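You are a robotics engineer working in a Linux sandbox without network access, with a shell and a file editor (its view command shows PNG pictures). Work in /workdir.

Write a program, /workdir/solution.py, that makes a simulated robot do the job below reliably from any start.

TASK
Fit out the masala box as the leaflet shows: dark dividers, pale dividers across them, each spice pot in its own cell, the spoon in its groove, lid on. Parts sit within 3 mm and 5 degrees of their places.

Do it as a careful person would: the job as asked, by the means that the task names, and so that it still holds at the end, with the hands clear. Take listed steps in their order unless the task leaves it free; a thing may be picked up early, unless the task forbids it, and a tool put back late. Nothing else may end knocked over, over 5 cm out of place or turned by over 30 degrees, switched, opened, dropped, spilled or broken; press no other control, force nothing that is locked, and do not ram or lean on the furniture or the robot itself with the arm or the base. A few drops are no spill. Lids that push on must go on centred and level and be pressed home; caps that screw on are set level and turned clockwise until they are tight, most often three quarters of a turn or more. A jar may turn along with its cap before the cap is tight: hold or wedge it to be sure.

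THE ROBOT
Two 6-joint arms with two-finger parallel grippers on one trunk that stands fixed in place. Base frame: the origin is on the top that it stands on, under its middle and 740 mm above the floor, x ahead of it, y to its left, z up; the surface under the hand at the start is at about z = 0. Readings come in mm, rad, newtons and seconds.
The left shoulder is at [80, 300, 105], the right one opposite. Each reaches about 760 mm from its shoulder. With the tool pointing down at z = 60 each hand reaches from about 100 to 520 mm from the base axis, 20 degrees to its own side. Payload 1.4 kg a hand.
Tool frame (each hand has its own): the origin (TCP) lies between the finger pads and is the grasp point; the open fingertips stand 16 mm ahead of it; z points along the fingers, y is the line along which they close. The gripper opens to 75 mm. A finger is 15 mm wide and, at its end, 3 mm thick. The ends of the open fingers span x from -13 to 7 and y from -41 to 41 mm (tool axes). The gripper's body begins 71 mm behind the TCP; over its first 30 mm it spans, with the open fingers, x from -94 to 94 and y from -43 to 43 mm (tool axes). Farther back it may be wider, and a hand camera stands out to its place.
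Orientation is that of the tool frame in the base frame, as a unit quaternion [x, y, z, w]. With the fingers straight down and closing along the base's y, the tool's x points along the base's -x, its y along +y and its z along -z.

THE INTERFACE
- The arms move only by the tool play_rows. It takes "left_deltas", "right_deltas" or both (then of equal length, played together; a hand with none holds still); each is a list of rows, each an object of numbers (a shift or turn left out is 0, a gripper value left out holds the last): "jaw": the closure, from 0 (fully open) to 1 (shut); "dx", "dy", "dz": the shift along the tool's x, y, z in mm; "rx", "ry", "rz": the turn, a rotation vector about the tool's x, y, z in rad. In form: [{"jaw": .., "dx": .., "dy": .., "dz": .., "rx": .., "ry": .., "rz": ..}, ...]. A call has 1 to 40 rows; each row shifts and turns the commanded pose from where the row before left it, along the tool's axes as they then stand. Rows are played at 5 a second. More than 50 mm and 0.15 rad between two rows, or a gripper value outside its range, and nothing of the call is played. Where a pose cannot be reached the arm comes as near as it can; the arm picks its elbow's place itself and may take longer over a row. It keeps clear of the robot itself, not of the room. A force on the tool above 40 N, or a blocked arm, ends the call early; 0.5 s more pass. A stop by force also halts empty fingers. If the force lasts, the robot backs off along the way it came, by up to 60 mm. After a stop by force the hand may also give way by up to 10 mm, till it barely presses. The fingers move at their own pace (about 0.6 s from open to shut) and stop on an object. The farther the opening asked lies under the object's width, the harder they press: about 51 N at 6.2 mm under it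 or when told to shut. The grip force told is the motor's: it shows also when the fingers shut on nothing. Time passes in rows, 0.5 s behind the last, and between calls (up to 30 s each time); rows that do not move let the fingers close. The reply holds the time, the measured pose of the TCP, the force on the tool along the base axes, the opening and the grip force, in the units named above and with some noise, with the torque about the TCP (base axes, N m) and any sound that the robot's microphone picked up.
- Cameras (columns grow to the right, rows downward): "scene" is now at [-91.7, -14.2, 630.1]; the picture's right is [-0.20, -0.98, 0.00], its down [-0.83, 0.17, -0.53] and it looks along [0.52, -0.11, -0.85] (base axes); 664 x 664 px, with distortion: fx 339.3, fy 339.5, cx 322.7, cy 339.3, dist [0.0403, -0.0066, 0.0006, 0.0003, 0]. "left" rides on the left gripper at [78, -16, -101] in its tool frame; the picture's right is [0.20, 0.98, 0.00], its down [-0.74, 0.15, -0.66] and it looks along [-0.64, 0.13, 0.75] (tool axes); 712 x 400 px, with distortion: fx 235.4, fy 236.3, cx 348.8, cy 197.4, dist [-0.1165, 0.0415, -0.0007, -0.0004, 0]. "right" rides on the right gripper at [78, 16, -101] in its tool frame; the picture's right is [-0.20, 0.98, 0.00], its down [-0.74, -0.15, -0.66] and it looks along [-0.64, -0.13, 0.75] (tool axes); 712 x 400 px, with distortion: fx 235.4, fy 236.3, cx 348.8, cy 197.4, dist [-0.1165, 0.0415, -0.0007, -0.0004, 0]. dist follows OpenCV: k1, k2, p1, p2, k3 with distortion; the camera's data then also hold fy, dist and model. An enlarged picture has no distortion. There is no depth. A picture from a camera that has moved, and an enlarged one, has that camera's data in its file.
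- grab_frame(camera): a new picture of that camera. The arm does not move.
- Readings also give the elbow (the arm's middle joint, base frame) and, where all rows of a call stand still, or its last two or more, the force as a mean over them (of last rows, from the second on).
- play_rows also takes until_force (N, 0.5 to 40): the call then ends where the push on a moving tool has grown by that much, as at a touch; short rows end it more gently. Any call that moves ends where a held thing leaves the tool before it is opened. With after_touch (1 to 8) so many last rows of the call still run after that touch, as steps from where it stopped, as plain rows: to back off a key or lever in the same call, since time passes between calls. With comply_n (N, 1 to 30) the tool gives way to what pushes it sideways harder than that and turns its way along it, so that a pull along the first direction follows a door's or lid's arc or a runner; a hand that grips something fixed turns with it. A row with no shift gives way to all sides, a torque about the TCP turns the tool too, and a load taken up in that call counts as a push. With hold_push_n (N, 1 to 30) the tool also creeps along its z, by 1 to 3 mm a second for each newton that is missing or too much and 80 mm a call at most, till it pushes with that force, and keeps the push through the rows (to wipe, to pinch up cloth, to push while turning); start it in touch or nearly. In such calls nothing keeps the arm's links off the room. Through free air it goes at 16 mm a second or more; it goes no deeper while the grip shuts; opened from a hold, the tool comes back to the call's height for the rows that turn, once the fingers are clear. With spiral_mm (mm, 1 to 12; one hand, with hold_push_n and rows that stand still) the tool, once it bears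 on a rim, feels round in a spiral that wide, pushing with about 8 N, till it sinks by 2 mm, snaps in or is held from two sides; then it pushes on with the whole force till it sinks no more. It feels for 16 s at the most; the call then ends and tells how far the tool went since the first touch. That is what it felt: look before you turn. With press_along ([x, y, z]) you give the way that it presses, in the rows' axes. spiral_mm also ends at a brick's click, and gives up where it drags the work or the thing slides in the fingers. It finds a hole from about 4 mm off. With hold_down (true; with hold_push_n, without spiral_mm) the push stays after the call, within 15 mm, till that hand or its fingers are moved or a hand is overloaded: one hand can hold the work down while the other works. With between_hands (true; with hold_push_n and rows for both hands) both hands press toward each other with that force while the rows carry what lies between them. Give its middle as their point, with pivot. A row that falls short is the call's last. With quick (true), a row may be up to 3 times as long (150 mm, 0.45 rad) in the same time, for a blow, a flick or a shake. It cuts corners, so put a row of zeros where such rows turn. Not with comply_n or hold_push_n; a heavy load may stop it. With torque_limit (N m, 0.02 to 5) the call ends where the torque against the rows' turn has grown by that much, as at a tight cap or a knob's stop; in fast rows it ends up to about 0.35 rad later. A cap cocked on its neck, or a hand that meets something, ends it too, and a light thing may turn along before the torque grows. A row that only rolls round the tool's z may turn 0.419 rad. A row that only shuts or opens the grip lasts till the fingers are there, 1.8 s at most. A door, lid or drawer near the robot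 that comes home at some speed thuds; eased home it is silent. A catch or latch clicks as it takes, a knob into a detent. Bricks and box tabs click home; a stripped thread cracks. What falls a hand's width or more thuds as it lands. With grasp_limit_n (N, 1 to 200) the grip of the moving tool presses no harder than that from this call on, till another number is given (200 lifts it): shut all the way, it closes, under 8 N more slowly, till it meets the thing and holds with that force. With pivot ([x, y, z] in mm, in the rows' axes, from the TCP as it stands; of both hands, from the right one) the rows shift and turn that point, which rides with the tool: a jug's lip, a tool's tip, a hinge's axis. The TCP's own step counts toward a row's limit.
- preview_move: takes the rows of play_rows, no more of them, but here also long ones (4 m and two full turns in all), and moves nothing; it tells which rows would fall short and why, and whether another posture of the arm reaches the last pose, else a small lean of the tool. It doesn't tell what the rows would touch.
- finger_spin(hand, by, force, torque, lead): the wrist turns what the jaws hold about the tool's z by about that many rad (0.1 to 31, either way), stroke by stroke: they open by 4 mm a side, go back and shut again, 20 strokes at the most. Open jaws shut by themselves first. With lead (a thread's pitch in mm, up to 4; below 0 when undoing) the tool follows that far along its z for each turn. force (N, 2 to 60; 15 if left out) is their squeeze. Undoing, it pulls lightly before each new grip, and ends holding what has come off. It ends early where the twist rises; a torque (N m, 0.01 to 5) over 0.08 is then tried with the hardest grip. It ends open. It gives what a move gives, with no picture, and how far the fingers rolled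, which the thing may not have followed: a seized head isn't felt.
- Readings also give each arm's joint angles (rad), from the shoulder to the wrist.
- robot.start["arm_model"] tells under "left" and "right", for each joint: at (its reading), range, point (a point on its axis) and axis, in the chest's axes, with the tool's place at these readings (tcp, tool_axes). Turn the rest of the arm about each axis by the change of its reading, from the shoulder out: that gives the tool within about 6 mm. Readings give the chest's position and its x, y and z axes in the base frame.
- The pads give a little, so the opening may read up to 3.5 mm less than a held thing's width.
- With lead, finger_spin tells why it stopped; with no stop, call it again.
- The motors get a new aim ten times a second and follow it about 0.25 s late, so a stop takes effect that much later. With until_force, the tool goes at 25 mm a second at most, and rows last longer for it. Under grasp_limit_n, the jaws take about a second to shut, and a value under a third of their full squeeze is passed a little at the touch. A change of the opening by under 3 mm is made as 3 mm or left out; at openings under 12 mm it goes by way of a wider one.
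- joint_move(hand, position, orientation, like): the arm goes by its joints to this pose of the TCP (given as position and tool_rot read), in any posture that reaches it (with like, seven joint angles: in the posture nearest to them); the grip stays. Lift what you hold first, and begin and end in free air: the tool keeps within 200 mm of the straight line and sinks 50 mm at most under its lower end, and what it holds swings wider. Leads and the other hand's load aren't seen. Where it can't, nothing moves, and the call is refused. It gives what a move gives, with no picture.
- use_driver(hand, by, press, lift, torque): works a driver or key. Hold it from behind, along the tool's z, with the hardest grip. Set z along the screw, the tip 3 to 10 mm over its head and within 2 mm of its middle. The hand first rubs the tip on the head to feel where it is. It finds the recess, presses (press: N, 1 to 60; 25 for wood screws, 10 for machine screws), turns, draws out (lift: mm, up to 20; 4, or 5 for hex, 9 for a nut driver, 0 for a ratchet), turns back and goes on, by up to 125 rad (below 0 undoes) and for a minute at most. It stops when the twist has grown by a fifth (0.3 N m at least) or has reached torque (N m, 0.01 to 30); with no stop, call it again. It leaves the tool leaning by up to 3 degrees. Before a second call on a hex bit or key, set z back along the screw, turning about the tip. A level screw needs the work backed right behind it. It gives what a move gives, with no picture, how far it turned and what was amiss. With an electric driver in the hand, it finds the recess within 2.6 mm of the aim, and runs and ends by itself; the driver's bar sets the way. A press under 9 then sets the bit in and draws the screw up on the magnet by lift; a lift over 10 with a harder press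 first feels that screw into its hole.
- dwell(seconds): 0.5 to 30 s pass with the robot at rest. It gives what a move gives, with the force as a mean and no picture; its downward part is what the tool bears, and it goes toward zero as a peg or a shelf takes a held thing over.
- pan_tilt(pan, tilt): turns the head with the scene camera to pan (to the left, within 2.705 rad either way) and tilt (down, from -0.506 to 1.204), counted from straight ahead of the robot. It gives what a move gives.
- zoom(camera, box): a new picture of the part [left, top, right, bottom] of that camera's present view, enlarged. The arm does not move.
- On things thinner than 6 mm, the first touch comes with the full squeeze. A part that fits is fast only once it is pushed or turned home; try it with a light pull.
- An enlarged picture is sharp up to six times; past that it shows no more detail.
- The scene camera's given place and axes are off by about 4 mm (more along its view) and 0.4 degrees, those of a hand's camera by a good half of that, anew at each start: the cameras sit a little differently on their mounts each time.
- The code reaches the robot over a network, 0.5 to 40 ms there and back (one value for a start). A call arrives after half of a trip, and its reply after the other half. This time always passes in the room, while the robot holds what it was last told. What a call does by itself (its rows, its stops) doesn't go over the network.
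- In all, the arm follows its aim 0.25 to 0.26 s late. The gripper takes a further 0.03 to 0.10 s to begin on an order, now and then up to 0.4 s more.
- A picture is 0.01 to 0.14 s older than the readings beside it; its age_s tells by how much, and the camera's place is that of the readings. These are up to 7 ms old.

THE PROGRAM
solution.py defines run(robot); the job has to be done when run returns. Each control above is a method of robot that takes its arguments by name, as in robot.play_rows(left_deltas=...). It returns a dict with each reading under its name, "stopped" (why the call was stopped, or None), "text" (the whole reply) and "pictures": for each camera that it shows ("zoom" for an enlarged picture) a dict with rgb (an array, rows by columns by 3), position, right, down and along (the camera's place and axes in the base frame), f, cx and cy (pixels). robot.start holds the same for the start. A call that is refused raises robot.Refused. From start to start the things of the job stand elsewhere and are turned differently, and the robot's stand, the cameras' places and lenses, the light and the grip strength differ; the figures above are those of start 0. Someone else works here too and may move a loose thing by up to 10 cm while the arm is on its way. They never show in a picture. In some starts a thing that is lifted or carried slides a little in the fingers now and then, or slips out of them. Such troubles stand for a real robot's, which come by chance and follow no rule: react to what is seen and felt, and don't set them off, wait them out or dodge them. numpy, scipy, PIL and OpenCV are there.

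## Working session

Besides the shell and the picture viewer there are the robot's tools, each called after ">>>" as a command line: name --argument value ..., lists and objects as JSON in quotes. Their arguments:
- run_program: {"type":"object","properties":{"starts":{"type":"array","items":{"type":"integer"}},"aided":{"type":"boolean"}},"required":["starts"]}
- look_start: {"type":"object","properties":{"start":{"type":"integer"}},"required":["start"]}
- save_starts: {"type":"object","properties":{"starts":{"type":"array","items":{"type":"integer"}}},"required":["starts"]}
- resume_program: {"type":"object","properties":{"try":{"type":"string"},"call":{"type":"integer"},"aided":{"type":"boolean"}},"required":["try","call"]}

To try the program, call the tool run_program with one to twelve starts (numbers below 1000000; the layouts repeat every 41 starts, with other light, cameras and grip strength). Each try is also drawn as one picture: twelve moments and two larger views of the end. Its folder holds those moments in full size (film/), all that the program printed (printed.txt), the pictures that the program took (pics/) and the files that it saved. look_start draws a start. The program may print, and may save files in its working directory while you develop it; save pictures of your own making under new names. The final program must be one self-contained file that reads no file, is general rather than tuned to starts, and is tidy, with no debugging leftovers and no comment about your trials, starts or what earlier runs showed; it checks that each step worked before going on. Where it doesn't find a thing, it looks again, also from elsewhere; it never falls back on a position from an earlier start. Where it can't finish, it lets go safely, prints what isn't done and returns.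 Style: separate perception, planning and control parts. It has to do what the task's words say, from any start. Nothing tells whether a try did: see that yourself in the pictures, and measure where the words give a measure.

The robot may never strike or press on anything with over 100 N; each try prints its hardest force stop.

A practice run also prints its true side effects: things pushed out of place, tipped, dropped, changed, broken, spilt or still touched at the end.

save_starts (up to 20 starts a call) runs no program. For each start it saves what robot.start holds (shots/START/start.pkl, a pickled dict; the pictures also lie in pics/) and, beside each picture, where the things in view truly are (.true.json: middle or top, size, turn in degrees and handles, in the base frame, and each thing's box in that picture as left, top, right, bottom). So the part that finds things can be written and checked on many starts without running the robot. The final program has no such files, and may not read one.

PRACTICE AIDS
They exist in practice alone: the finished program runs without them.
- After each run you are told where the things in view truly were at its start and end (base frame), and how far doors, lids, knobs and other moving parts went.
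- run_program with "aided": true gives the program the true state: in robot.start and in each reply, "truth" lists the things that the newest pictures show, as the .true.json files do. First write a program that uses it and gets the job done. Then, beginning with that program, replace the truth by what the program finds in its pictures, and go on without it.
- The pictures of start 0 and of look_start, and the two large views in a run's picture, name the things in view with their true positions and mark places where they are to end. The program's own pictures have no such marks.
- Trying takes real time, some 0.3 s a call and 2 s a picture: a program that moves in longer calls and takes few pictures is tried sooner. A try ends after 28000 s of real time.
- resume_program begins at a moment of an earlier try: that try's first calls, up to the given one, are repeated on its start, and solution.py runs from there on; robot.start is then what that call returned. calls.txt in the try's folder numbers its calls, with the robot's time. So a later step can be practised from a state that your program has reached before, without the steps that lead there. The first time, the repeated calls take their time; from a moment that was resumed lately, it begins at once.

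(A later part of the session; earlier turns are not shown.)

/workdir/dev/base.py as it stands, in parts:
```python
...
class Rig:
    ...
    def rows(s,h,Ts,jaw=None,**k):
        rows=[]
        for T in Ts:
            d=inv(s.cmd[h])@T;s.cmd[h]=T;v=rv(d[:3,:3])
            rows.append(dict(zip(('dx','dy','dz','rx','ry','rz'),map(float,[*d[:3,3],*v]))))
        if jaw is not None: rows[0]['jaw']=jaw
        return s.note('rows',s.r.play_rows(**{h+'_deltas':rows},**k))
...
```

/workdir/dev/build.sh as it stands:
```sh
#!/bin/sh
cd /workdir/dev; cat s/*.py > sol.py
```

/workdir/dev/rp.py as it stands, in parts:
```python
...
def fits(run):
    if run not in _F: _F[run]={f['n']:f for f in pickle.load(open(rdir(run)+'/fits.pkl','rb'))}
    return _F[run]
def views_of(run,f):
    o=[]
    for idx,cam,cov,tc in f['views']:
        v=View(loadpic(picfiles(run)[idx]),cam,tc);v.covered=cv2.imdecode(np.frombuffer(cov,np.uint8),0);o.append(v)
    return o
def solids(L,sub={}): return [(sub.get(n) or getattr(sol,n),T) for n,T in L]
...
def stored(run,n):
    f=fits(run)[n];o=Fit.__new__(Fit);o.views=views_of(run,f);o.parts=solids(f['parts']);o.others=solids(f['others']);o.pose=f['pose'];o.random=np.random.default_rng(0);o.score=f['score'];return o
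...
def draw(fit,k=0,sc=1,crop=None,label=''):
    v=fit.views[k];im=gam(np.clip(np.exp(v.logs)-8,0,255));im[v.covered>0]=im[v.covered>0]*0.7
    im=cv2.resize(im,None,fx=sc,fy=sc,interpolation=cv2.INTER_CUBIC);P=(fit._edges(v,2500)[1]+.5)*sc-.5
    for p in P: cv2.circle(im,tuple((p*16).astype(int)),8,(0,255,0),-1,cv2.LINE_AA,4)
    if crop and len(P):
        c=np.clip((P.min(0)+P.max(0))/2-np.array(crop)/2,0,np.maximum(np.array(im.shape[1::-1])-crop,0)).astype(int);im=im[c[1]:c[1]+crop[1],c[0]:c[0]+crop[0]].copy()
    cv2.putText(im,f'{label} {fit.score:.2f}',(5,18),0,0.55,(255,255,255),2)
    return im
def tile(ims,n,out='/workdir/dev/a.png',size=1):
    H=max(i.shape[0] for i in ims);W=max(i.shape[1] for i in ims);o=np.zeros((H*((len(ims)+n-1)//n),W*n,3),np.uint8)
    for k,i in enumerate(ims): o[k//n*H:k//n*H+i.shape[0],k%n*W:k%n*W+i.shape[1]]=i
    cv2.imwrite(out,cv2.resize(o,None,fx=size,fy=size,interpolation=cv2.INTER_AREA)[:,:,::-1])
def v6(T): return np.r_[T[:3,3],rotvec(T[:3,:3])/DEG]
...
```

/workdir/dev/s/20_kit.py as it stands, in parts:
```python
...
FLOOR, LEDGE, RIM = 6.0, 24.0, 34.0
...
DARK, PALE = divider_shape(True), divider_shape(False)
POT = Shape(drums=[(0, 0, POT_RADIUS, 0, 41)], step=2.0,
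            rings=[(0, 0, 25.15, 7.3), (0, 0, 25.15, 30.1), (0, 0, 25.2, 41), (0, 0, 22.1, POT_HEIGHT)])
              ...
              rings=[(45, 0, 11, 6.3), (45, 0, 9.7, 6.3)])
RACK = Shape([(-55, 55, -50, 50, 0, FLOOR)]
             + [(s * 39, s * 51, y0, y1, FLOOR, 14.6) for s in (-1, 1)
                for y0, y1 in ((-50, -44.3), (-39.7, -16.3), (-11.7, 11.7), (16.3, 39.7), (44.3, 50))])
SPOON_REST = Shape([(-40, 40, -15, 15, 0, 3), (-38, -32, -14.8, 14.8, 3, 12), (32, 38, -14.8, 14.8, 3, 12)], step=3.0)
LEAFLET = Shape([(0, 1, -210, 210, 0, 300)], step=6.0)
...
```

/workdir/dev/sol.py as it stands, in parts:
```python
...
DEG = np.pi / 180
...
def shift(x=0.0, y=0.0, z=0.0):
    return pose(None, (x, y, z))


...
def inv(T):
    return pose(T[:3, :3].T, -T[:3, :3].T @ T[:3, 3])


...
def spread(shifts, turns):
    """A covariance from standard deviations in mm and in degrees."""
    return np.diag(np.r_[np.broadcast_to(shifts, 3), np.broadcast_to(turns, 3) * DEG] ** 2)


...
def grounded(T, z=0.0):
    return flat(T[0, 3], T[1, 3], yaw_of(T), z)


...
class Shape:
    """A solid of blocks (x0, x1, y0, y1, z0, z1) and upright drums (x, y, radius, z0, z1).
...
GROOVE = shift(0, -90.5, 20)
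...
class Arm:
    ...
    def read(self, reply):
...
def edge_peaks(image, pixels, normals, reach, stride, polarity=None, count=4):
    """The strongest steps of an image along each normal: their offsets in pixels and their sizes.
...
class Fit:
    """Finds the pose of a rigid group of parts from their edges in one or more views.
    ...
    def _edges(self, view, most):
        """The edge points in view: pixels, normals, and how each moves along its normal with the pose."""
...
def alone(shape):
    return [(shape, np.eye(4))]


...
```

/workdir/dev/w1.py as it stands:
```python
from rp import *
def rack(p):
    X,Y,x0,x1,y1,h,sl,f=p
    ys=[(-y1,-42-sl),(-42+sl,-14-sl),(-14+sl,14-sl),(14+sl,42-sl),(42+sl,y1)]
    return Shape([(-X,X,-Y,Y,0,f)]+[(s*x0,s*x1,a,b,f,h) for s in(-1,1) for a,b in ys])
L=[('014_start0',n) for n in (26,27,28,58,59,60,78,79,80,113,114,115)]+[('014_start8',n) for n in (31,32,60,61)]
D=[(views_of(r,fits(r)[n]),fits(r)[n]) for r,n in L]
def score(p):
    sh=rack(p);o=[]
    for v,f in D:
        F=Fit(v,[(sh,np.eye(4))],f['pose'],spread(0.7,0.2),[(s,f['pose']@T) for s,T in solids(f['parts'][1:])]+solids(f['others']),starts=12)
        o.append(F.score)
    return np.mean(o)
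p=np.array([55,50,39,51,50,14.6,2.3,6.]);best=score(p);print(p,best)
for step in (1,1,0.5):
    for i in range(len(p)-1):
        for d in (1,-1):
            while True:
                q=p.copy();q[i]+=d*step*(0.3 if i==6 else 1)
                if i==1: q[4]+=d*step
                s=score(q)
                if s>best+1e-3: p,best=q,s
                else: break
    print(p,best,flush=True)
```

View /workdir/dev/a.png

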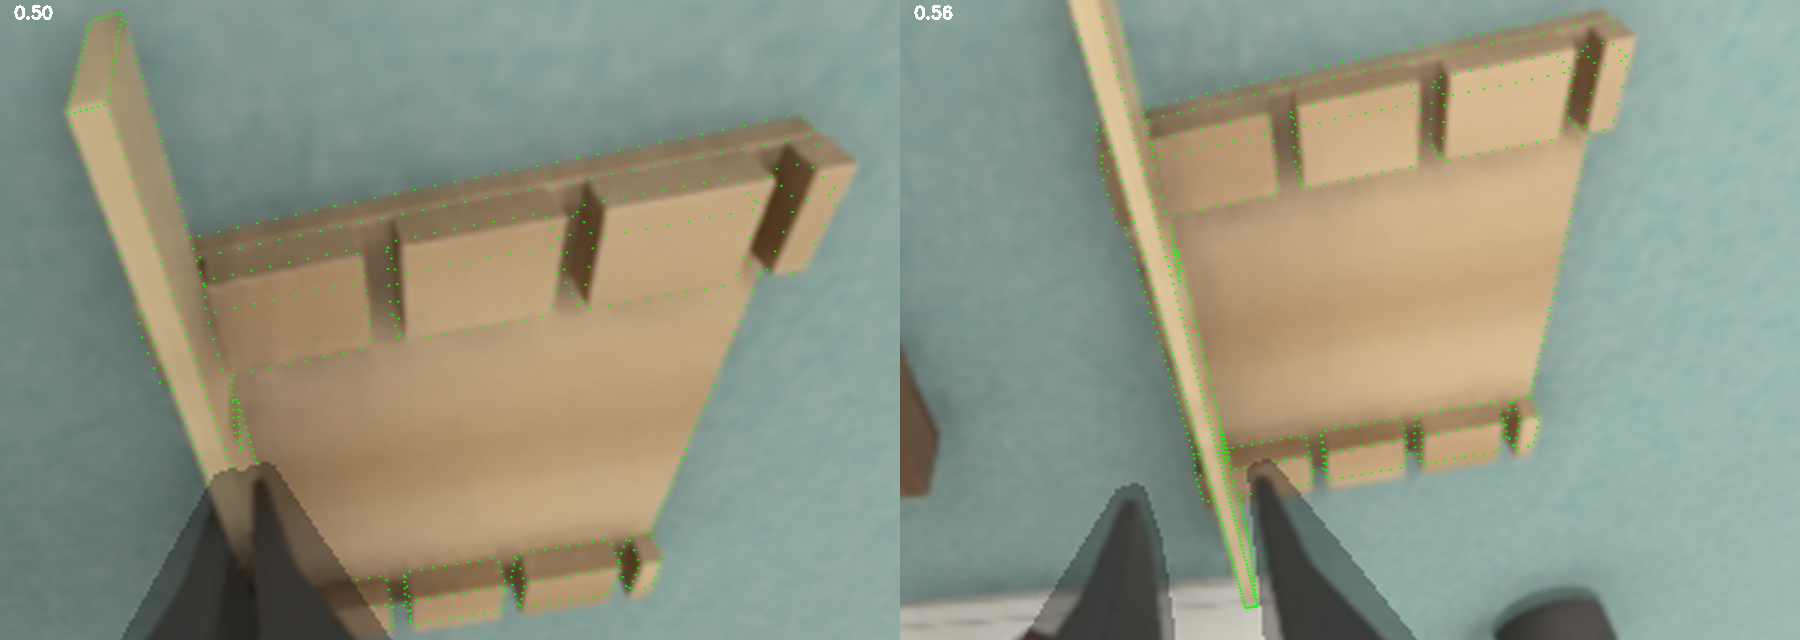

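```bash
cd /workdir/dev && sed -i 's/p=np.array(\[55,50,39,51,50,14.6,2.3,6.\])/p=np.array([55,50,39,54.5,50.5,15,2.6,6.])/; s/for step in (1,1,0.5)/for step in (1,0.5,0.5,0.3)/' w1.py && cat >> w1.py <<'E'
sh=rack(p);ims=[]
for k in (11,9):
    v,f=D[k];F=Fit(v,[(sh,np.eye(4))],f['pose'],spread(0.7,0.2),[(s,f['pose']@T) for s,T in solids(f['parts'][1:])]+solids(f['others']),starts=12);ims.append(draw(F,sc=3,crop=(900,640)))
tile(ims,2)
E
time python3 w1.py
```

```text
[55.  50.  39.  54.5 50.5 15.   2.6  6. ] 0.6116043020080839
[54.  50.  39.  54.5 49.5 15.   2.6  6. ] 0.667511263071277
[54.5 50.  39.  55.  50.  15.   2.8  6. ] 0.7080545790833178
[54.5 50.  39.  55.  50.  15.   2.8  6. ] 0.7080545790833178
[54.5 50.  39.  55.  50.  15.   2.8  6. ] 0.7080545790833178
real	0m38.362s
user	0m38.361s
sys	0m0.102s
```

View /workdir/dev/a.png

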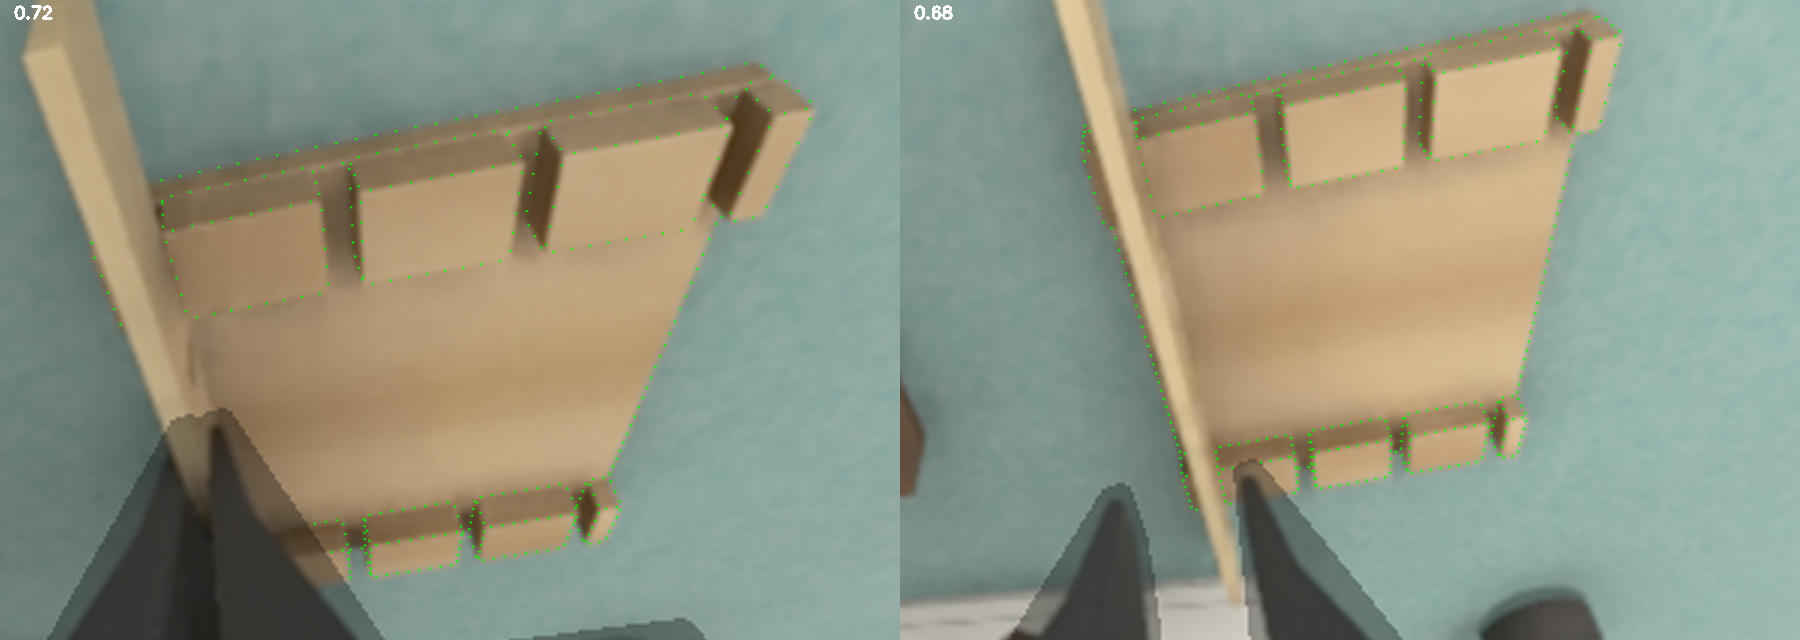

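```bash
cd /workdir/dev && python3 - <<'E'
s=open('s/20_kit.py').read()
a=s.index('RACK = Shape');b=s.index('SPOON_REST = ')
s=s[:a]+'''RACK = Shape([(-55, 55, -50, 50, 0, FLOOR)]
             + [(s * 39, s * 55, y0, y1, FLOOR, 15) for s in (-1, 1)
                for y0, y1 in ((-50, -44.8), (-39.2, -16.8), (-11.2, 11.2), (16.8, 39.2), (44.8, 50))])
'''+s[b:]
open('s/20_kit.py','w').write(s)
E
sh build.sh; grep -E 'inspect [a-z]+ [a-z]* ?\[' ../runs/014_start0/log.txt;  sed -n '/call 180/,/call 200/p' ../runs/014_start0/log.txt | grep -E 'fit|line|sink' | cut -c1-170;  sed -n '/call 356/,/call 381/p' ../runs/014_start0/log.txt | grep -E 'fit|line|sink' | cut -c1-170
```

```text
   inspect dark divider [-0.  -0.1 -0.1 -0.  -0.1 -0.1]
   inspect dark divider [-0.3 -0.5 -0.1  0.2 -0.1 -0.1]
   inspect pale divider [ 0.1  0.4  1.   0.3 -0.2 -0. ]
   inspect pale divider [-0.2  0.1  0.9  0.2  0.2  0.1]
   inspect yellow pot [ 1.4 -0.1  1.2  0.3  0.1  0. ]
   inspect red pot [ 1.1  1.1  0.2  0.5 -1.2 -0. ]
   inspect green pot [ 1.2  0.4  1.5 -0.5  0.5  0. ]
   inspect black pot [-0.6 -0.7  1.  -0.1  0.7  0. ]
   inspect white pot [ 1.8  1.8  1.9  0.7 -0.3  0. ]
   inspect white pot [-1.5  1.   1.   0.4  0.4  0. ]
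   inspect brown pot [-0.5 -0.1  0.9  0.1 -0.4 -0. ]
   inspect orange pot [ 2.3 -0.3  1.   1.1 -1.4  0. ]
   inspect pink pot [ 0.3  0.2  0.8  0.7 -0.1  0. ]
   inspect beige pot [ 0.7  0.1  1.5  0.7 -0.4  0. ]
   inspect spoon [-1.4  1.1 -1.   1.3 -1.4 -0.6]
   inspect lid [-0.   0.1  0.6  0.1  0.  -0.1]
   fit168 POT sc=0.48 n=258 moved=[-3.3  3.4  2.7  0.2  0.2 -0. ] at=[ 148.3 -445.     2.7   -0.     0.2]
   fit169 POT sc=0.49 n=258 moved=[ 0.2 -0.6  2.6 -0.   0.1 -0. ] at=[ 149.5 -446.6    2.6   -0.     0.1]
   fit170 POT sc=0.75 n=201 moved=[-1.2  0.6  0.6 -1.3  0.8 -0. ] at=[ 443.9 -213.2   66.7  -15.5    1.4] err(rel box)=[-0.7  5.1 -0.8] tilt 1
   fit171 POT sc=0.80 n=199 moved=[-1.2  0.8  1.2 -1.6  0.7 -0. ] at=[ 444.  -213.1   67.3  -15.5    1.5] err(rel box)=[-0.7  5.4 -0.2] tilt 1
   fit172 BOX+6 sc=0.45 n=1482 moved=[-0.8 -1.5 -0.4 -0.  -0.1  0. ] at=[ 371.6 -154.3   -0.4  -90.6    0.1]
   line [-0.9 -0.6 60.9 -0.9  0.9  0.1] beside 1.1
   fit173 POT sc=0.69 n=201 moved=[-1.1  0.6  0.7 -1.3  0.7 -0. ] at=[ 444.9 -213.5   38.4  -15.7    0.9] err(rel box)=[ 1.4  3.1 -0.1] tilt 1
   fit174 POT sc=0.76 n=199 moved=[-1.2  0.9  1.4 -1.6  0.6 -0. ] at=[ 444.9 -213.2   39.2  -15.7    1.2] err(rel box)=[1.4 3.5 0.6] tilt 1
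   fit175 BOX+6 sc=0.72 n=1342 moved=[-2.7  0.5 -1.  -0.  -0.3 -0.1] at=[ 372.2 -151.6   -1.   -90.7    0.3]
   line [ 0.2 -3.  33.9 -0.9  0.2  0. ] beside 3.0
   fit176 POT sc=0.76 n=198 moved=[-0.2 -0.   0.  -0.   0.3  0. ] at=[ 445.5 -209.9   38.   -15.5    0.6] err(rel box)=[0.5 1.9 0.5] tilt 0
   fit177 POT sc=0.77 n=198 moved=[-0.2 -0.   0.  -0.   0.3  0. ] at=[ 445.5 -209.9   38.   -15.5    0.5] err(rel box)=[0.5 1.9 0.5] tilt 0
   fit178 BOX+6 sc=0.70 n=1380 moved=[-0.9 -0.6 -0.6 -0.1 -0.2  0.1] at=[ 371.6 -150.7   -0.6  -90.6    0.2]
   line [ 0.6 -0.5 32.4 -0.2  0.3  0.1] beside 0.8
   fit179 POT sc=0.73 n=198 moved=[-0.2 -0.   0.  -0.   0.2  0. ] at=[ 444.1 -209.4   27.3  -15.4    0.1] err(rel box)=[0.4 0.3 0.8] tilt 0
   fit180 POT sc=0.73 n=198 moved=[-0.2  0.   0.1  0.   0.2  0. ] at=[ 444.1 -209.4   27.3  -15.4    0.1] err(rel box)=[0.4 0.4 0.8] tilt 0
   fit181 BOX+6 sc=0.71 n=1336 moved=[ 0.2 -0.1 -0.6 -0.1 -0.2  0.1] at=[ 371.5 -151.    -0.6  -90.5    0.2]
   sink to 21: over 21.8 limit 26 off [-1.  -0.2 21.7  0.2 -0.1  0.1] F [ 1.7  0.3 -0.3]
   fit182 POT sc=0.77 n=181 moved=[-0.3 -0.2 -0.  -0.2  0.3  0. ] at=[ 446.3 -209.2    6.9  -15.5    0.5] err(rel box)=[0.6 0.8 0.4] tilt 1
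   fit183 POT sc=0.77 n=181 moved=[-0.3 -0.2 -0.1 -0.2  0.3  0. ] at=[ 446.3 -209.3    6.9  -15.5    0.5] err(rel box)=[0.6 0.7 0.4] tilt 1
   fit184 BOX+6 sc=0.69 n=1217 moved=[-0.2 -0.3 -0.6 -0.1 -0.2 -0.1] at=[ 371.2 -150.8   -0.6  -90.6    0.3]
   sink to -4: over 1.7 limit 4.0 off [ 1.6  0.8  1.5  0.3 -0.6  0.1] F [ 1.6 -0.4  2.9]
   fit185 BOX+7 sc=0.62 n=1500 moved=[ 0.  -0.2 -0.2 -0.1 -0.2  0.1] at=[ 371.1 -150.8   -0.2  -90.5    0.2]
   fit186 POT sc=0.74 n=243 moved=[ 1.2  0.4  1.5 -0.5  0.5  0. ] at=[ 445.8 -209.3    7.4  -15.5    0.8]
   fit315 SPOON_REST+1 sc=0.67 n=431 moved=[0.1 1.1 0.8 0.1 0.  0.3] at=[ 196.1 -205.4    0.8  -69.6    0.1]
   fit316 SPOON_REST+1 sc=0.65 n=448 moved=[ 0.3  0.1  1.   0.1 -0.  -0.3] at=[ 196.3 -205.7    1.   -70.     0.1]
   fit317 SPOON_REST+1 sc=0.58 n=237 moved=[ 0.4 -0.2  1.1 -0.1 -0.   0.7] at=[ 196.2 -206.1    1.1  -69.2    0.1]
   fit318 SPOON sc=0.68 n=148 moved=[ 0.   0.1  0.1  0.1 -0.   0.1] at=[ 279.9 -152.5   65.1  -90.     0.3] err(rel box)=[ 2.9 -2.5  1.6] tilt 1
   fit319 SPOON sc=0.68 n=148 moved=[-0.1  0.1  0.8  0.   0.9  0.2] at=[ 279.8 -152.4   65.8  -89.9    1.1] err(rel box)=[ 2.9 -2.4  2.3] tilt 1
   fit320 BOX+13 sc=0.57 n=1500 moved=[ 0.9  2.9  0.   0.   0.2 -0.3] at=[ 374.9 -154.9    0.   -90.9    0.2]
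   line [-1.3 -4.4 45.1  0.3 -0.1  0.9] beside 5.3
   fit321 SPOON sc=0.71 n=147 moved=[ 0.   0.2  0.1  0.1 -0.   0. ] at=[ 282.6 -154.1   63.5  -91.1    0.3] err(rel box)=[-1.2 -1.2  1. ] tilt 0
   fit322 SPOON sc=0.70 n=148 moved=[-0.1  0.1  0.9  0.1  0.9  0.1] at=[ 282.5 -154.    64.3  -91.     0.7] err(rel box)=[-1.3 -1.2  1.8] tilt 0
   fit323 BOX+13 sc=0.57 n=1500 moved=[ 0.2 -0.8 -0.3 -0.1  0.1  0. ] at=[ 374.  -155.1   -0.3  -90.8    0.1]
   line [ 0.2 -1.  43.7  0.1 -0.4 -0.2] beside 1.2
   fit324 SPOON sc=0.70 n=147 moved=[ 0.   0.2  0.1  0.1 -0.1  0.1] at=[ 286.7 -154.    43.4  -91.1    0.3] err(rel box)=[-0.3 -0.9  1.9] tilt 1
   fit325 SPOON sc=0.70 n=148 moved=[-0.   0.1  0.8  0.1  0.7  0.1] at=[ 286.6 -154.    44.1  -91.     1. ] err(rel box)=[-0.4 -0.9  2.6] tilt 1
   fit326 BOX+13 sc=0.57 n=1500 moved=[-0.1 -0.2 -0.   0.   0.1  0.2] at=[ 373.8 -155.    -0.   -90.7    0.1]
   line [-0.   3.5 23.4  0.1  0.1 -0.4] beside 3.8
   fit327 SPOON sc=0.69 n=148 moved=[ 0.   0.2  0.1  0.1 -0.   0. ] at=[ 284.3 -154.4   39.2  -90.6    0.2] err(rel box)=[-0.5 -0.5  1.7] tilt 1
   fit328 SPOON sc=0.69 n=148 moved=[0.  0.1 0.7 0.1 0.6 0.1] at=[ 284.2 -154.4   39.8  -90.5    0.8] err(rel box)=[-0.5 -0.5  2.3] tilt 1
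   fit329 BOX+13 sc=0.56 n=1500 moved=[-1.1 -0.5 -0.1  0.   0.2  0.1] at=[ 373.3 -153.9   -0.1  -90.5    0.2]
   line [ 1.2  1.5 19.3 -0.1  0.  -0. ] beside 1.6
   fit330 SPOON sc=0.66 n=147 moved=[ 0.   0.3  0.1  0.1 -0.1 -0. ] at=[ 282.5 -153.5   27.7  -90.5    0.3] err(rel box)=[-0.7 -1.6  1.2] tilt 1
   fit331 SPOON sc=0.66 n=148 moved=[0.  0.2 0.8 0.1 0.5 0. ] at=[ 282.4 -153.5   28.4  -90.4    0.9] err(rel box)=[-0.8 -1.6  1.9] tilt 1
   fit332 BOX+13 sc=0.56 n=1500 moved=[-0.  -0.1 -0.3 -0.   0.2 -0. ] at=[ 373.2 -153.9   -0.3  -90.6    0.2]
   sink to 7: over 8.1 limit 12 off [ 0.4 -0.2  8.  -0.   0.1  0.1] F [-0.1 -0.3  1.1]
   fit333 SPOON sc=0.63 n=148 moved=[-0.   0.3  0.   0.   0.  -0.1] at=[ 283.2 -151.8   22.2  -91.     0.5] err(rel box)=[ 0.  -0.9  1.7] tilt 1
   fit334 SPOON sc=0.63 n=149 moved=[-0.1  0.3  0.5  0.1  0.8 -0. ] at=[ 283.2 -151.7   22.7  -91.     1.3] err(rel box)=[ 0.  -0.9  2.2] tilt 1
   fit335 BOX+13 sc=0.57 n=1500 moved=[ 0.2 -0.1  0.3  0.1  0.2 -0. ] at=[ 373.1 -154.1    0.3  -90.6    0.2]
   sink to -4: over 2.4 limit 5.0 off [-1.3  0.7  2.1  0.2  0.2 -0.4] F [1.  0.1 5.3]
   fit336 BOX+14 sc=0.56 n=1500 moved=[-0.3  1.  -0.2 -0.   0.1  0.1] at=[ 374.1 -153.8   -0.2  -90.5    0.1]
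   fit337 SPOON sc=0.65 n=250 moved=[-1.4  1.1 -1.   1.3 -1.4 -0.6] at=[ 284.7 -151.7   18.9  -91.1    1.9]
```

```bash
cd /workdir/dev && cat > w2.py <<'E'
from rp import *
r='014_start0';F=fits(r)
ns=[n for n,f in F.items() if f['name']=='POT' and abs(f['pose'][2,3])<5 and n>100]
print([(n,round(F[n]['score'],2),round(F[n]['pose'][2,3],1)) for n in ns])
ims=[draw(stored(r,n),sc=1.5,crop=(600,560),label=str(n)) for n in (ns[1],169,ns[9],ns[13])]+[draw(stored(r,n),sc=3.5,crop=(600,560),label=str(n)) for n in (176,186)]
tile(ims,3)
E
python3 w2.py
```

```text
[(136, np.float64(0.64), np.float64(3.0)), (137, np.float64(0.62), np.float64(2.2)), (152, np.float64(0.5), np.float64(2.6)), (153, np.float64(0.48), np.float64(1.7)), (168, np.float64(0.48), np.float64(2.7)), (169, np.float64(0.49), np.float64(2.6)), (187, np.float64(0.65), np.float64(-2.8)), (188, np.float64(0.64), np.float64(-0.5)), (206, np.float64(0.31), np.float64(2.1)), (207, np.float64(0.47), np.float64(2.6)), (208, np.float64(0.45), np.float64(2.8)), (242, np.float64(0.74), np.float64(0.4)), (243, np.float64(0.73), np.float64(0.2)), (261, np.float64(0.65), np.float64(1.7)), (262, np.float64(0.64), np.float64(0.7)), (280, np.float64(0.38), np.float64(1.4)), (281, np.float64(0.37), np.float64(2.0)), (299, np.float64(0.51), np.float64(0.9)), (300, np.float64(0.71), np.float64(3.7))]
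```

View /workdir/dev/a.png

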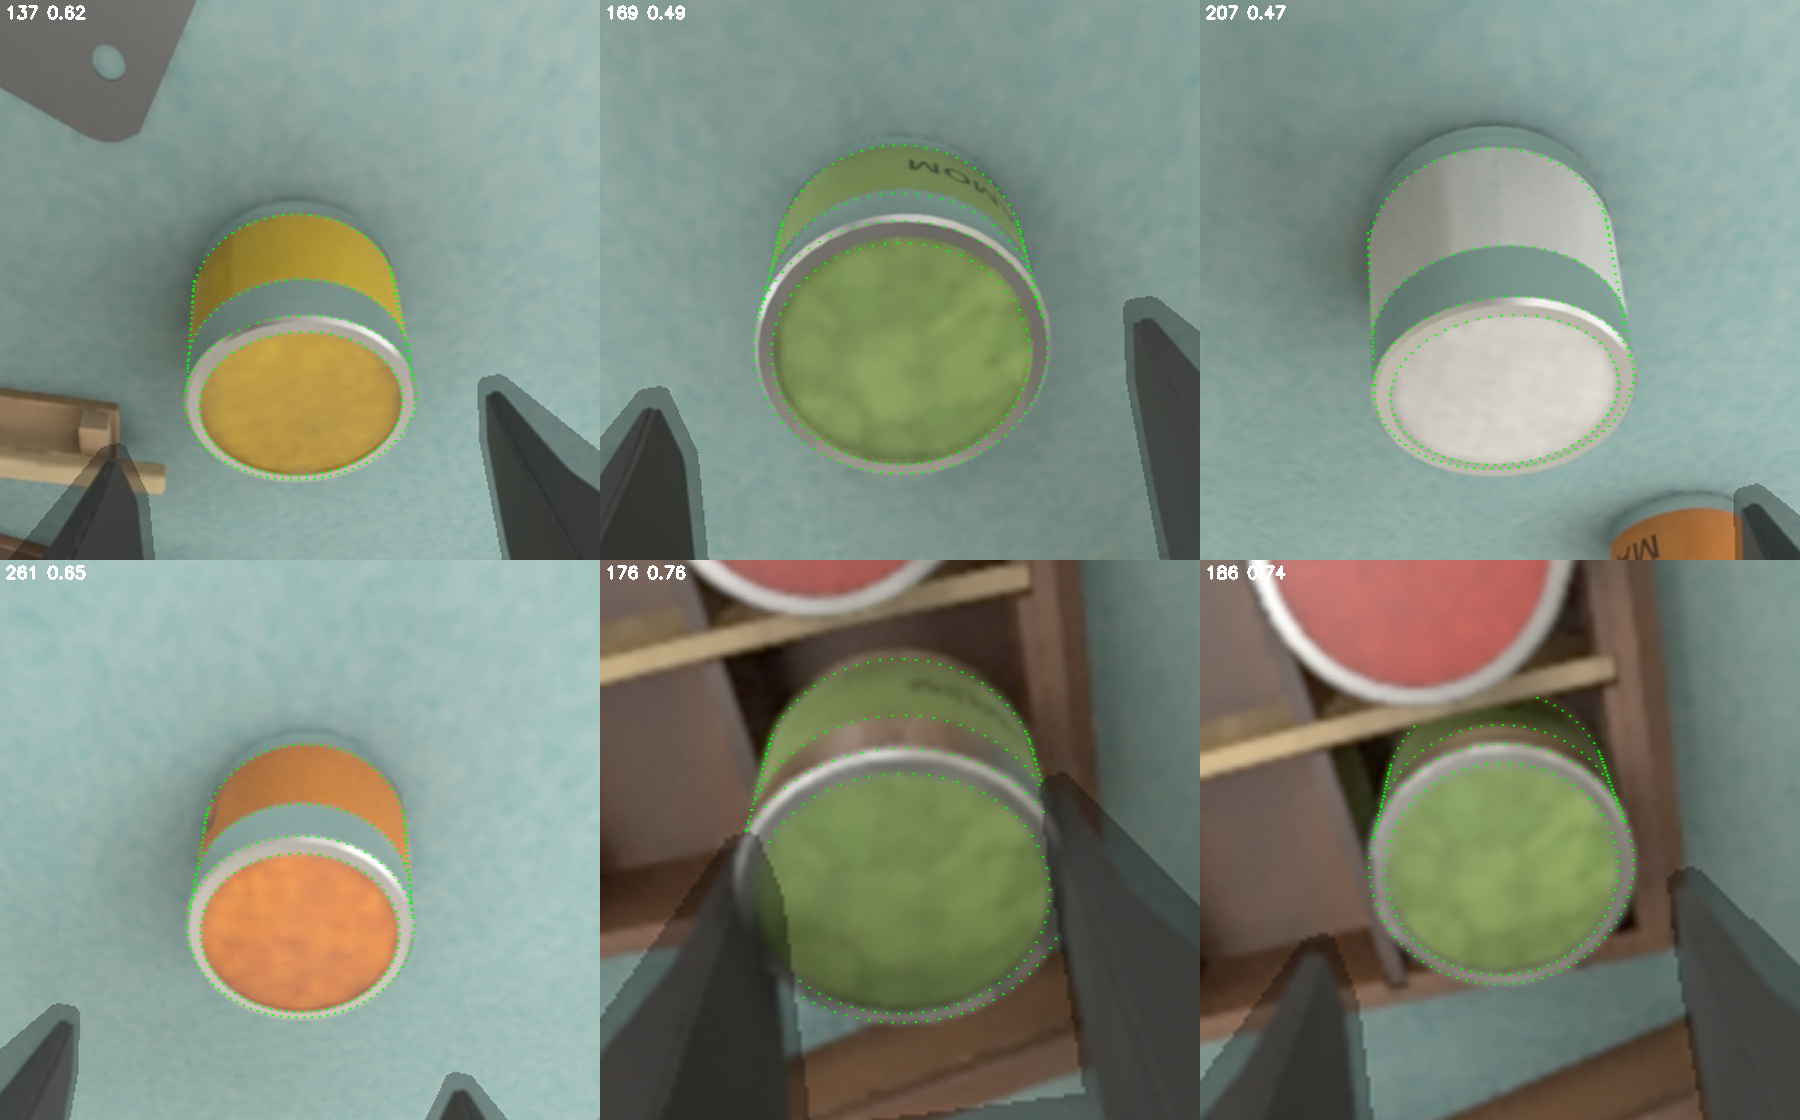

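```bash
cd /workdir/dev && cat > w3.py <<'E'
from rp import *
r='014_start0';F=fits(r)
def pot(R): return Shape(drums=[(0,0,25,0,41.5)],step=1.0,rings=[(0,0,a,b) for a,b in R])
D=[]
for n,f in F.items():
    if f['name']!='POT' or n<100: continue
    if abs(f['pose'][2,3])<5: D.append([n,views_of(r,f),f['pose'],None,'table'])
    elif F[n-1]['name'].startswith('BOX') and F[n-1]['call']==f['call']: D.append([n,views_of(r,f),f['pose'],F[n-1]['pose'],'box'])
    elif f['starts']==200 and n%3==0: D.append([n,views_of(r,f),f['pose'],None,'hand'])
print(len(D))
R=np.array([(25.15,7.3),(25.15,30.1),(25.4,39.8),(25.1,42),(22.1,42)])
for it in range(4):
    sh=pot(R);rows=[];sc={}
    for vi,d in enumerate(D):
        n,v,T,B,kind=d;f=F[n]
        fit=Fit(v,alone(sh),T,spread(1.5,(0.3,0.3,0.01)),solids(f['others']),starts=60);d[2]=fit.pose;sc.setdefault(kind,[]).append(fit.score)
        P,px,nm,J=fit._edges(v[0],3000);off,sz=edge_peaks(v[0].light,px,nm,4,1.0,count=3);worth=sz**2/(sz**2+.06**2)
        k=(worth/(1+(off/1.5)**2)**2).argmax(1);o=off[np.arange(len(k)),k];w=worth[np.arange(len(k)),k]
        for p,j,oo,ww in zip(P,J,o,w):
            g=np.zeros(2*len(R));rad=np.hypot(*p[:2]);m=np.hypot(R[:,0]-rad,R[:,1]-p[2]);i=m.argmin()
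            if m[i]<1e-3: g[2*i]=j[:2]@p[:2]/rad;g[2*i+1]=j[2]
            else: continue
            rows.append((vi,j,g,oo,ww))
    n=len(D)*6;A=np.zeros((len(rows),n+2*len(R)));b=np.zeros(len(rows));w0=b.copy()
    for k,(vi,j,g,oo,ww) in enumerate(rows): A[k,vi*6:vi*6+6]=j;A[k,n:]=g;b[k]=oo;w0[k]=ww*0.2
    L=np.r_[np.tile([1e-3,1e-3,1e-3,1/(.3*DEG)**2,1/(.3*DEG)**2,1e6],len(D)),np.ones(2*len(R))*0.3];L[n+7]=1e6;x0=np.zeros(len(L))
    for vi,d in enumerate(D):
        if d[4]=='box': L[vi*6+2]=1/0.3**2;x0[vi*6+2]=6-(inv(d[3])@d[2])[2,3]
        if d[4]=='table': L[vi*6+2]=1/2**2;x0[vi*6+2]=-d[2][2,3]
    x=np.zeros(len(L))
    for _ in range(8):
        w=w0/(1+((b-A@x)/1.0)**2)**2;H=A.T@(A*w[:,None])+np.diag(L);x=np.linalg.solve(H,A.T@(w*b)+L*x0)
    print({k:round(np.mean(v),2) for k,v in sc.items()},'zbox',np.array([-x0[i*6+2] for i,d in enumerate(D) if d[4]=='box']),'ztab',np.mean([d[2][2,3] for d in D if d[4]=='table']))
    R=R+x[n:].reshape(-1,2);print(R.round(2).tolist())
E
time python3 w3.py
```

```text
44
{'table': np.float64(0.55), 'box': np.float64(0.62), 'hand': np.float64(0.63)} zbox [ 0.6 -0.5  0.9  1.5  0.6 -0.1  0.3 -0.  -0.1  0.5] ztab 2.8069984967816604
[[25.37, 6.62], [25.35, 29.59], [25.63, 40.79], [24.94, 42.0], [22.35, 41.89]]
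{'table': np.float64(0.73), 'box': np.float64(0.65), 'hand': np.float64(0.67)} zbox [ 0.1 -1.   0.2  1.5  0.4 -0.4 -0.1 -0.1 -0.5  0.2] ztab 2.010572641012865
[[25.46, 6.61], [25.38, 29.59], [25.68, 40.94], [24.88, 42.0], [22.35, 41.88]]
{'table': np.float64(0.75), 'box': np.float64(0.66), 'hand': np.float64(0.67)} zbox [-0.  -1.1  0.   1.6  0.4 -0.6 -0.2 -0.3 -0.7  0.1] ztab 1.9223468043814462
[[25.5, 6.59], [25.4, 29.61], [25.7, 41.01], [24.87, 42.0], [22.34, 41.88]]
{'table': np.float64(0.76), 'box': np.float64(0.66), 'hand': np.float64(0.66)} zbox [-0.1 -1.   0.   1.5  0.4 -0.6 -0.2 -0.3 -0.7  0.1] ztab 1.8573658348040847
[[25.53, 6.56], [25.41, 29.62], [25.7, 41.03], [24.86, 42.0], [22.33, 41.88]]
real	0m13.443s
user	0m14.755s
sys	0m0.547s
```

```bash
cd /workdir/dev && sed 's/R=np.array(\[(25.15,7.3).*/R=np.array([(25.4,6.6),(25.4,29.6),(25.6,41.2),(22.35,41.9)])/; s/L\[n+7\]=1e6/L[n+7]=1e6/' w3.py > w4.py && python3 w4.py
```

```text
44
{'table': np.float64(0.7), 'box': np.float64(0.67), 'hand': np.float64(0.66)} zbox [-0.3 -1.4 -0.1  0.6  0.4 -0.8 -0.4 -0.6 -0.9 -0.1] ztab 1.9819148087785223
[[25.45, 6.66], [25.35, 29.67], [25.63, 41.04], [22.28, 41.9]]
{'table': np.float64(0.75), 'box': np.float64(0.7), 'hand': np.float64(0.71)} zbox [-0.2 -1.2 -0.   0.6  0.5 -0.8 -0.3 -0.6 -0.8  0.1] ztab 2.123284667199053
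[[25.48, 6.65], [25.35, 29.67], [25.63, 41.04], [22.27, 41.9]]
{'table': np.float64(0.75), 'box': np.float64(0.7), 'hand': np.float64(0.7)} zbox [-0.2 -1.1  0.   0.6  0.5 -0.8 -0.3 -0.6 -0.8  0.2] ztab 2.0970971353520986
[[25.5, 6.63], [25.35, 29.67], [25.63, 41.05], [22.27, 41.9]]
{'table': np.float64(0.74), 'box': np.float64(0.7), 'hand': np.float64(0.71)} zbox [-0.2 -1.1  0.1  0.6  0.5 -0.8 -0.3 -0.6 -0.8  0.2] ztab 2.069466799123369
[[25.51, 6.62], [25.36, 29.68], [25.62, 41.05], [22.26, 41.9]]
```

```bash
cd /workdir/dev && python3 - <<'E'
s=open('s/20_kit.py').read()
a=s.index('POT = Shape');b=s.index('SPOON = ')
s=s[:a]+'''POT = Shape(drums=[(0, 0, 25.2, 0, 41)], step=2.0,
            rings=[(0, 0, 25.45, 6.65), (0, 0, 25.35, 29.7), (0, 0, 25.6, 41.05), (0, 0, 22.3, 41.9)])
'''+s[b:]
open('s/20_kit.py','w').write(s)
E
sh build.sh; cat > w2.py <<'E'
from rp import *
r='014_start0';F=fits(r)
ims=[draw(stored(r,n),sc=s,crop=(900,500),label=str(n)) for n,s in ((315,1.5),(316,1.5),(327,3),(337,3))]
tile(ims,2)
E
python3 w2.py
```

```text
(no output)
```

View /workdir/dev/a.png

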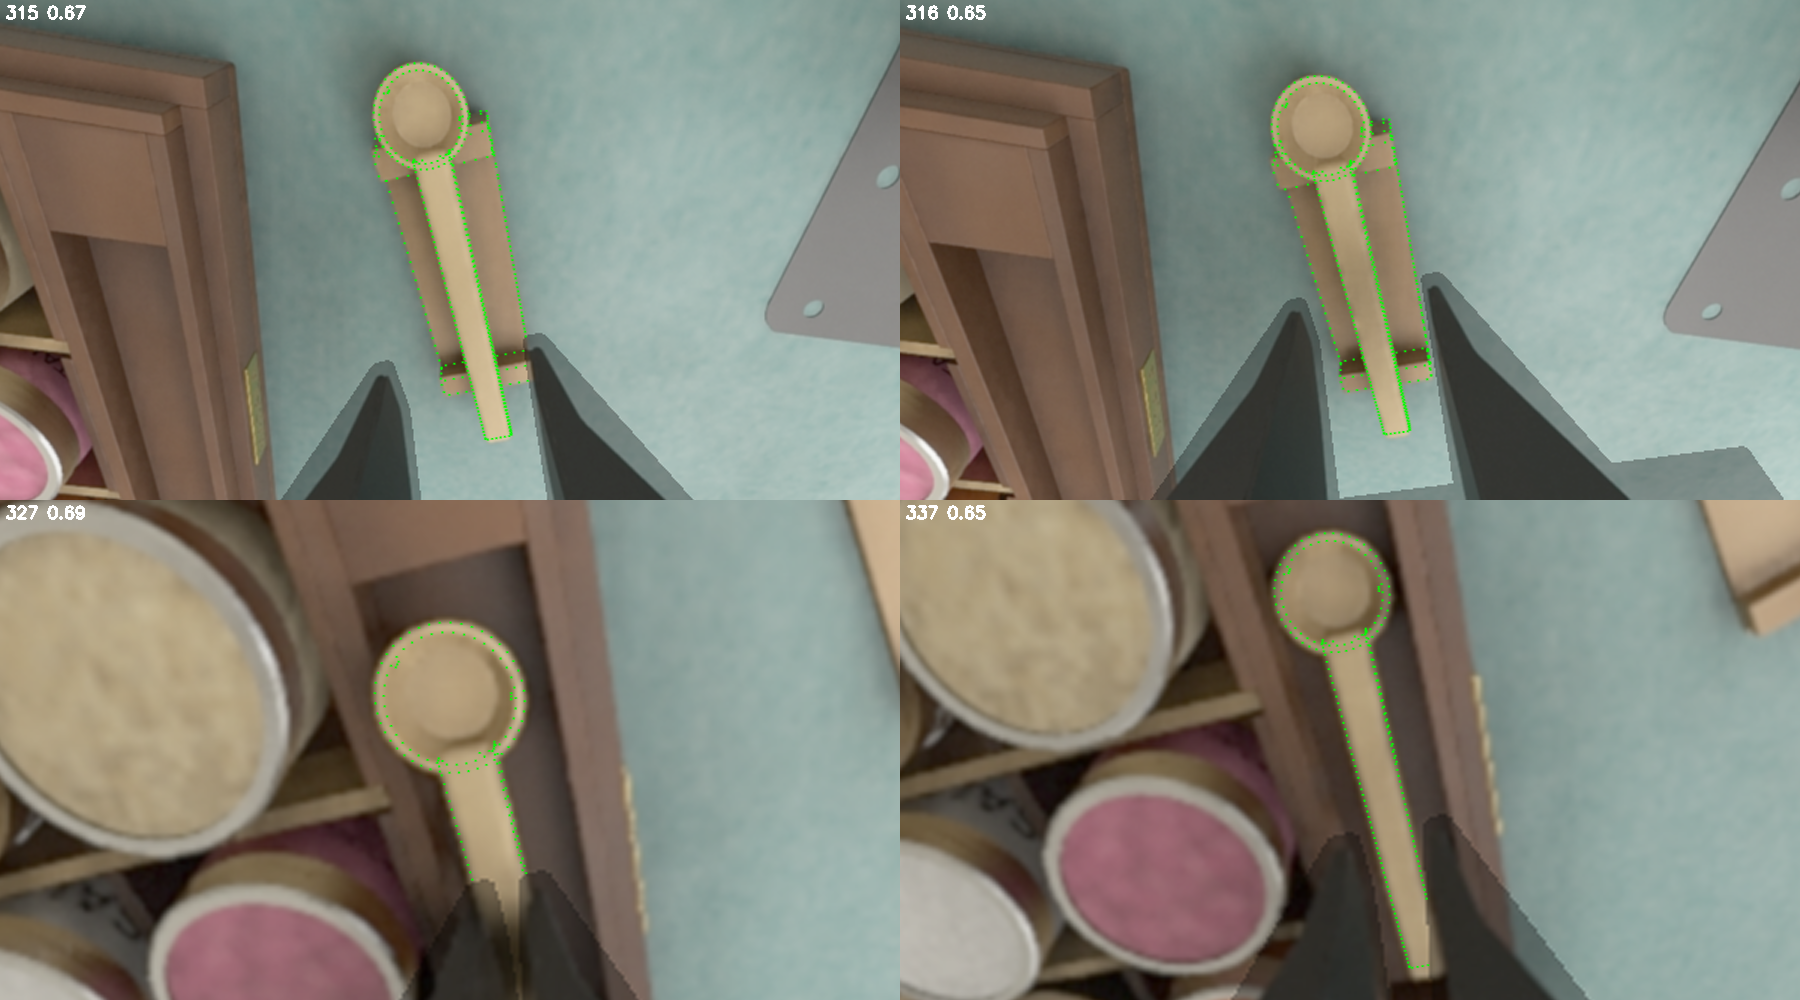

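```bash
cd /workdir/dev && cat > w5.py <<'E'
from rp import *
r='014_start0';F=fits(r)
def spoon(p):
    hw,h0,h1,zb,Ri,Ro,Rf,zf=p
    return Shape([(-56,35,-hw,hw,h0,h1)],drums=[(45,0,Rf-0.5,0,zf-0.1)],step=1.5,fewest=4,rings=[(45,0,Ro,zb),(45,0,Ri,zb),(45,0,Rf,zf)])
def rest(p):
    X,Y,b,x0,x1=p
    return Shape([(-X,X,-Y,Y,0,b),(-x1,-x0,-Y,Y,b,12),(x0,x1,-Y,Y,b,12)])
V={n:views_of(r,F[n]) for n in (315,316,317,337,327,333)}
B=F[336]['pose']
def score(p,ret=False):
    sh,rs=spoon(p[:8]),rest(p[8:]);o=[]
    for n in (315,316,317):
        f=F[n];R=Fit(V[n],[(rs,np.eye(4)),(sh,shift(z=12))],f['pose'],spread((1,1,1),(0.15,0.15,0.5)),solids(f['others']),starts=20);o.append(R)
    f=F[337];o.append(Fit(V[337],alone(sh),B@grounded(inv(B)@f['pose'],20),spread((1.5,1.5,0.1),(0.1,0.05,1)),solids(f['others']),starts=20))
    return o if ret else np.mean([R.score for R in o])
p=np.array([4.5,1,5,6.5,9.7,11,6.5,2, 40,15,3,32,38]);best=score(p);print(p,best)
for step in (1,1,0.5,0.5,0.25):
    for i in range(len(p)):
        for d in (1,-1):
            while True:
                q=p.copy();q[i]+=d*step*(0.4 if i in(0,4,5) else 1)
                s=score(q) if q[2]>q[1]+1 and q[3]<=7 else 0
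                if s>best+2e-3: p,best=q,s
                else: break
    print(p.round(2).tolist(),best,flush=True)
o=score(p,1);print(v6(inv(B@GROOVE)@o[-1].pose),[v6(R.pose) for R in o[:3]])
tile([draw(R,sc=s,crop=(900,500)) for R,s in zip(o,(1.5,1.5,3,3))],2)
E
time python3 w5.py
```

```text
[ 4.5  1.   5.   6.5  9.7 11.   6.5  2.  40.  15.   3.  32.  38. ] 0.5999622126041101Traceback (most recent call last):
  File "/workdir/dev/w5.py", line 23, in <module>
    s=score(q) if q[2]>q[1]+1 and q[3]<=7 else 0
      ~~~~~^^^
  File "/workdir/dev/w5.py", line 14, in score
    f=F[n];R=Fit(V[n],[(rs,np.eye(4)),(sh,shift(z=12))],f['pose'],spread((1,1,1),(0.15,0.15,0.5)),solids(f['others']),starts=20);o.append(R)
             ~~~^^^^^^^^^^^^^^^^^^^^^^^^^^^^^^^^^^^^^^^^^^^^^^^^^^^^^^^^^^^^^^^^^^^^^^^^^^^^^^^^^^^^^^^^^^^^^^^^^^^^^^^^^^^^^^^^
  File "/workdir/dev/sol.py", line 646, in __init__
    for _ in range(2 if self._swing(cov) > 7 else 0):
                        ~~~~~~~~~~~^^^^^
  File "/workdir/dev/sol.py", line 657, in _swing
    slopes = [self._edges(view, 150)[3] for view in self.views]
              ~~~~~~~~~~~^^^^^^^^^^^
  File "/workdir/dev/sol.py", line 667, in _edges
    p, t = shape.outline(apply(inv(self.pose @ T), eye))
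           ~~~~~~~~~~~~~^^^^^^^^^^^^^^^^^^^^^^^^^^^^^^^^
  File "/workdir/dev/sol.py", line 171, in outline
    return np.vstack(points), np.vstack(tangents)
           ~~~~~~~~~^^^^^^^^
    return _nx.concatenate(arrs, 0, dtype=dtype, casting=casting)
           ~~~~~~~~~~~~~~~^^^^^^^^^^^^^^^^^^^^^^^^^^^^^^^^^^^^^^^
ValueError: all the input array dimensions except for the concatenation axis must match exactly, but along dimension 1, the array at index 0 has size 3 and the array at index 1 has size 0

real	0m3.195s
user	0m3.239s
sys	0m0.087s
```

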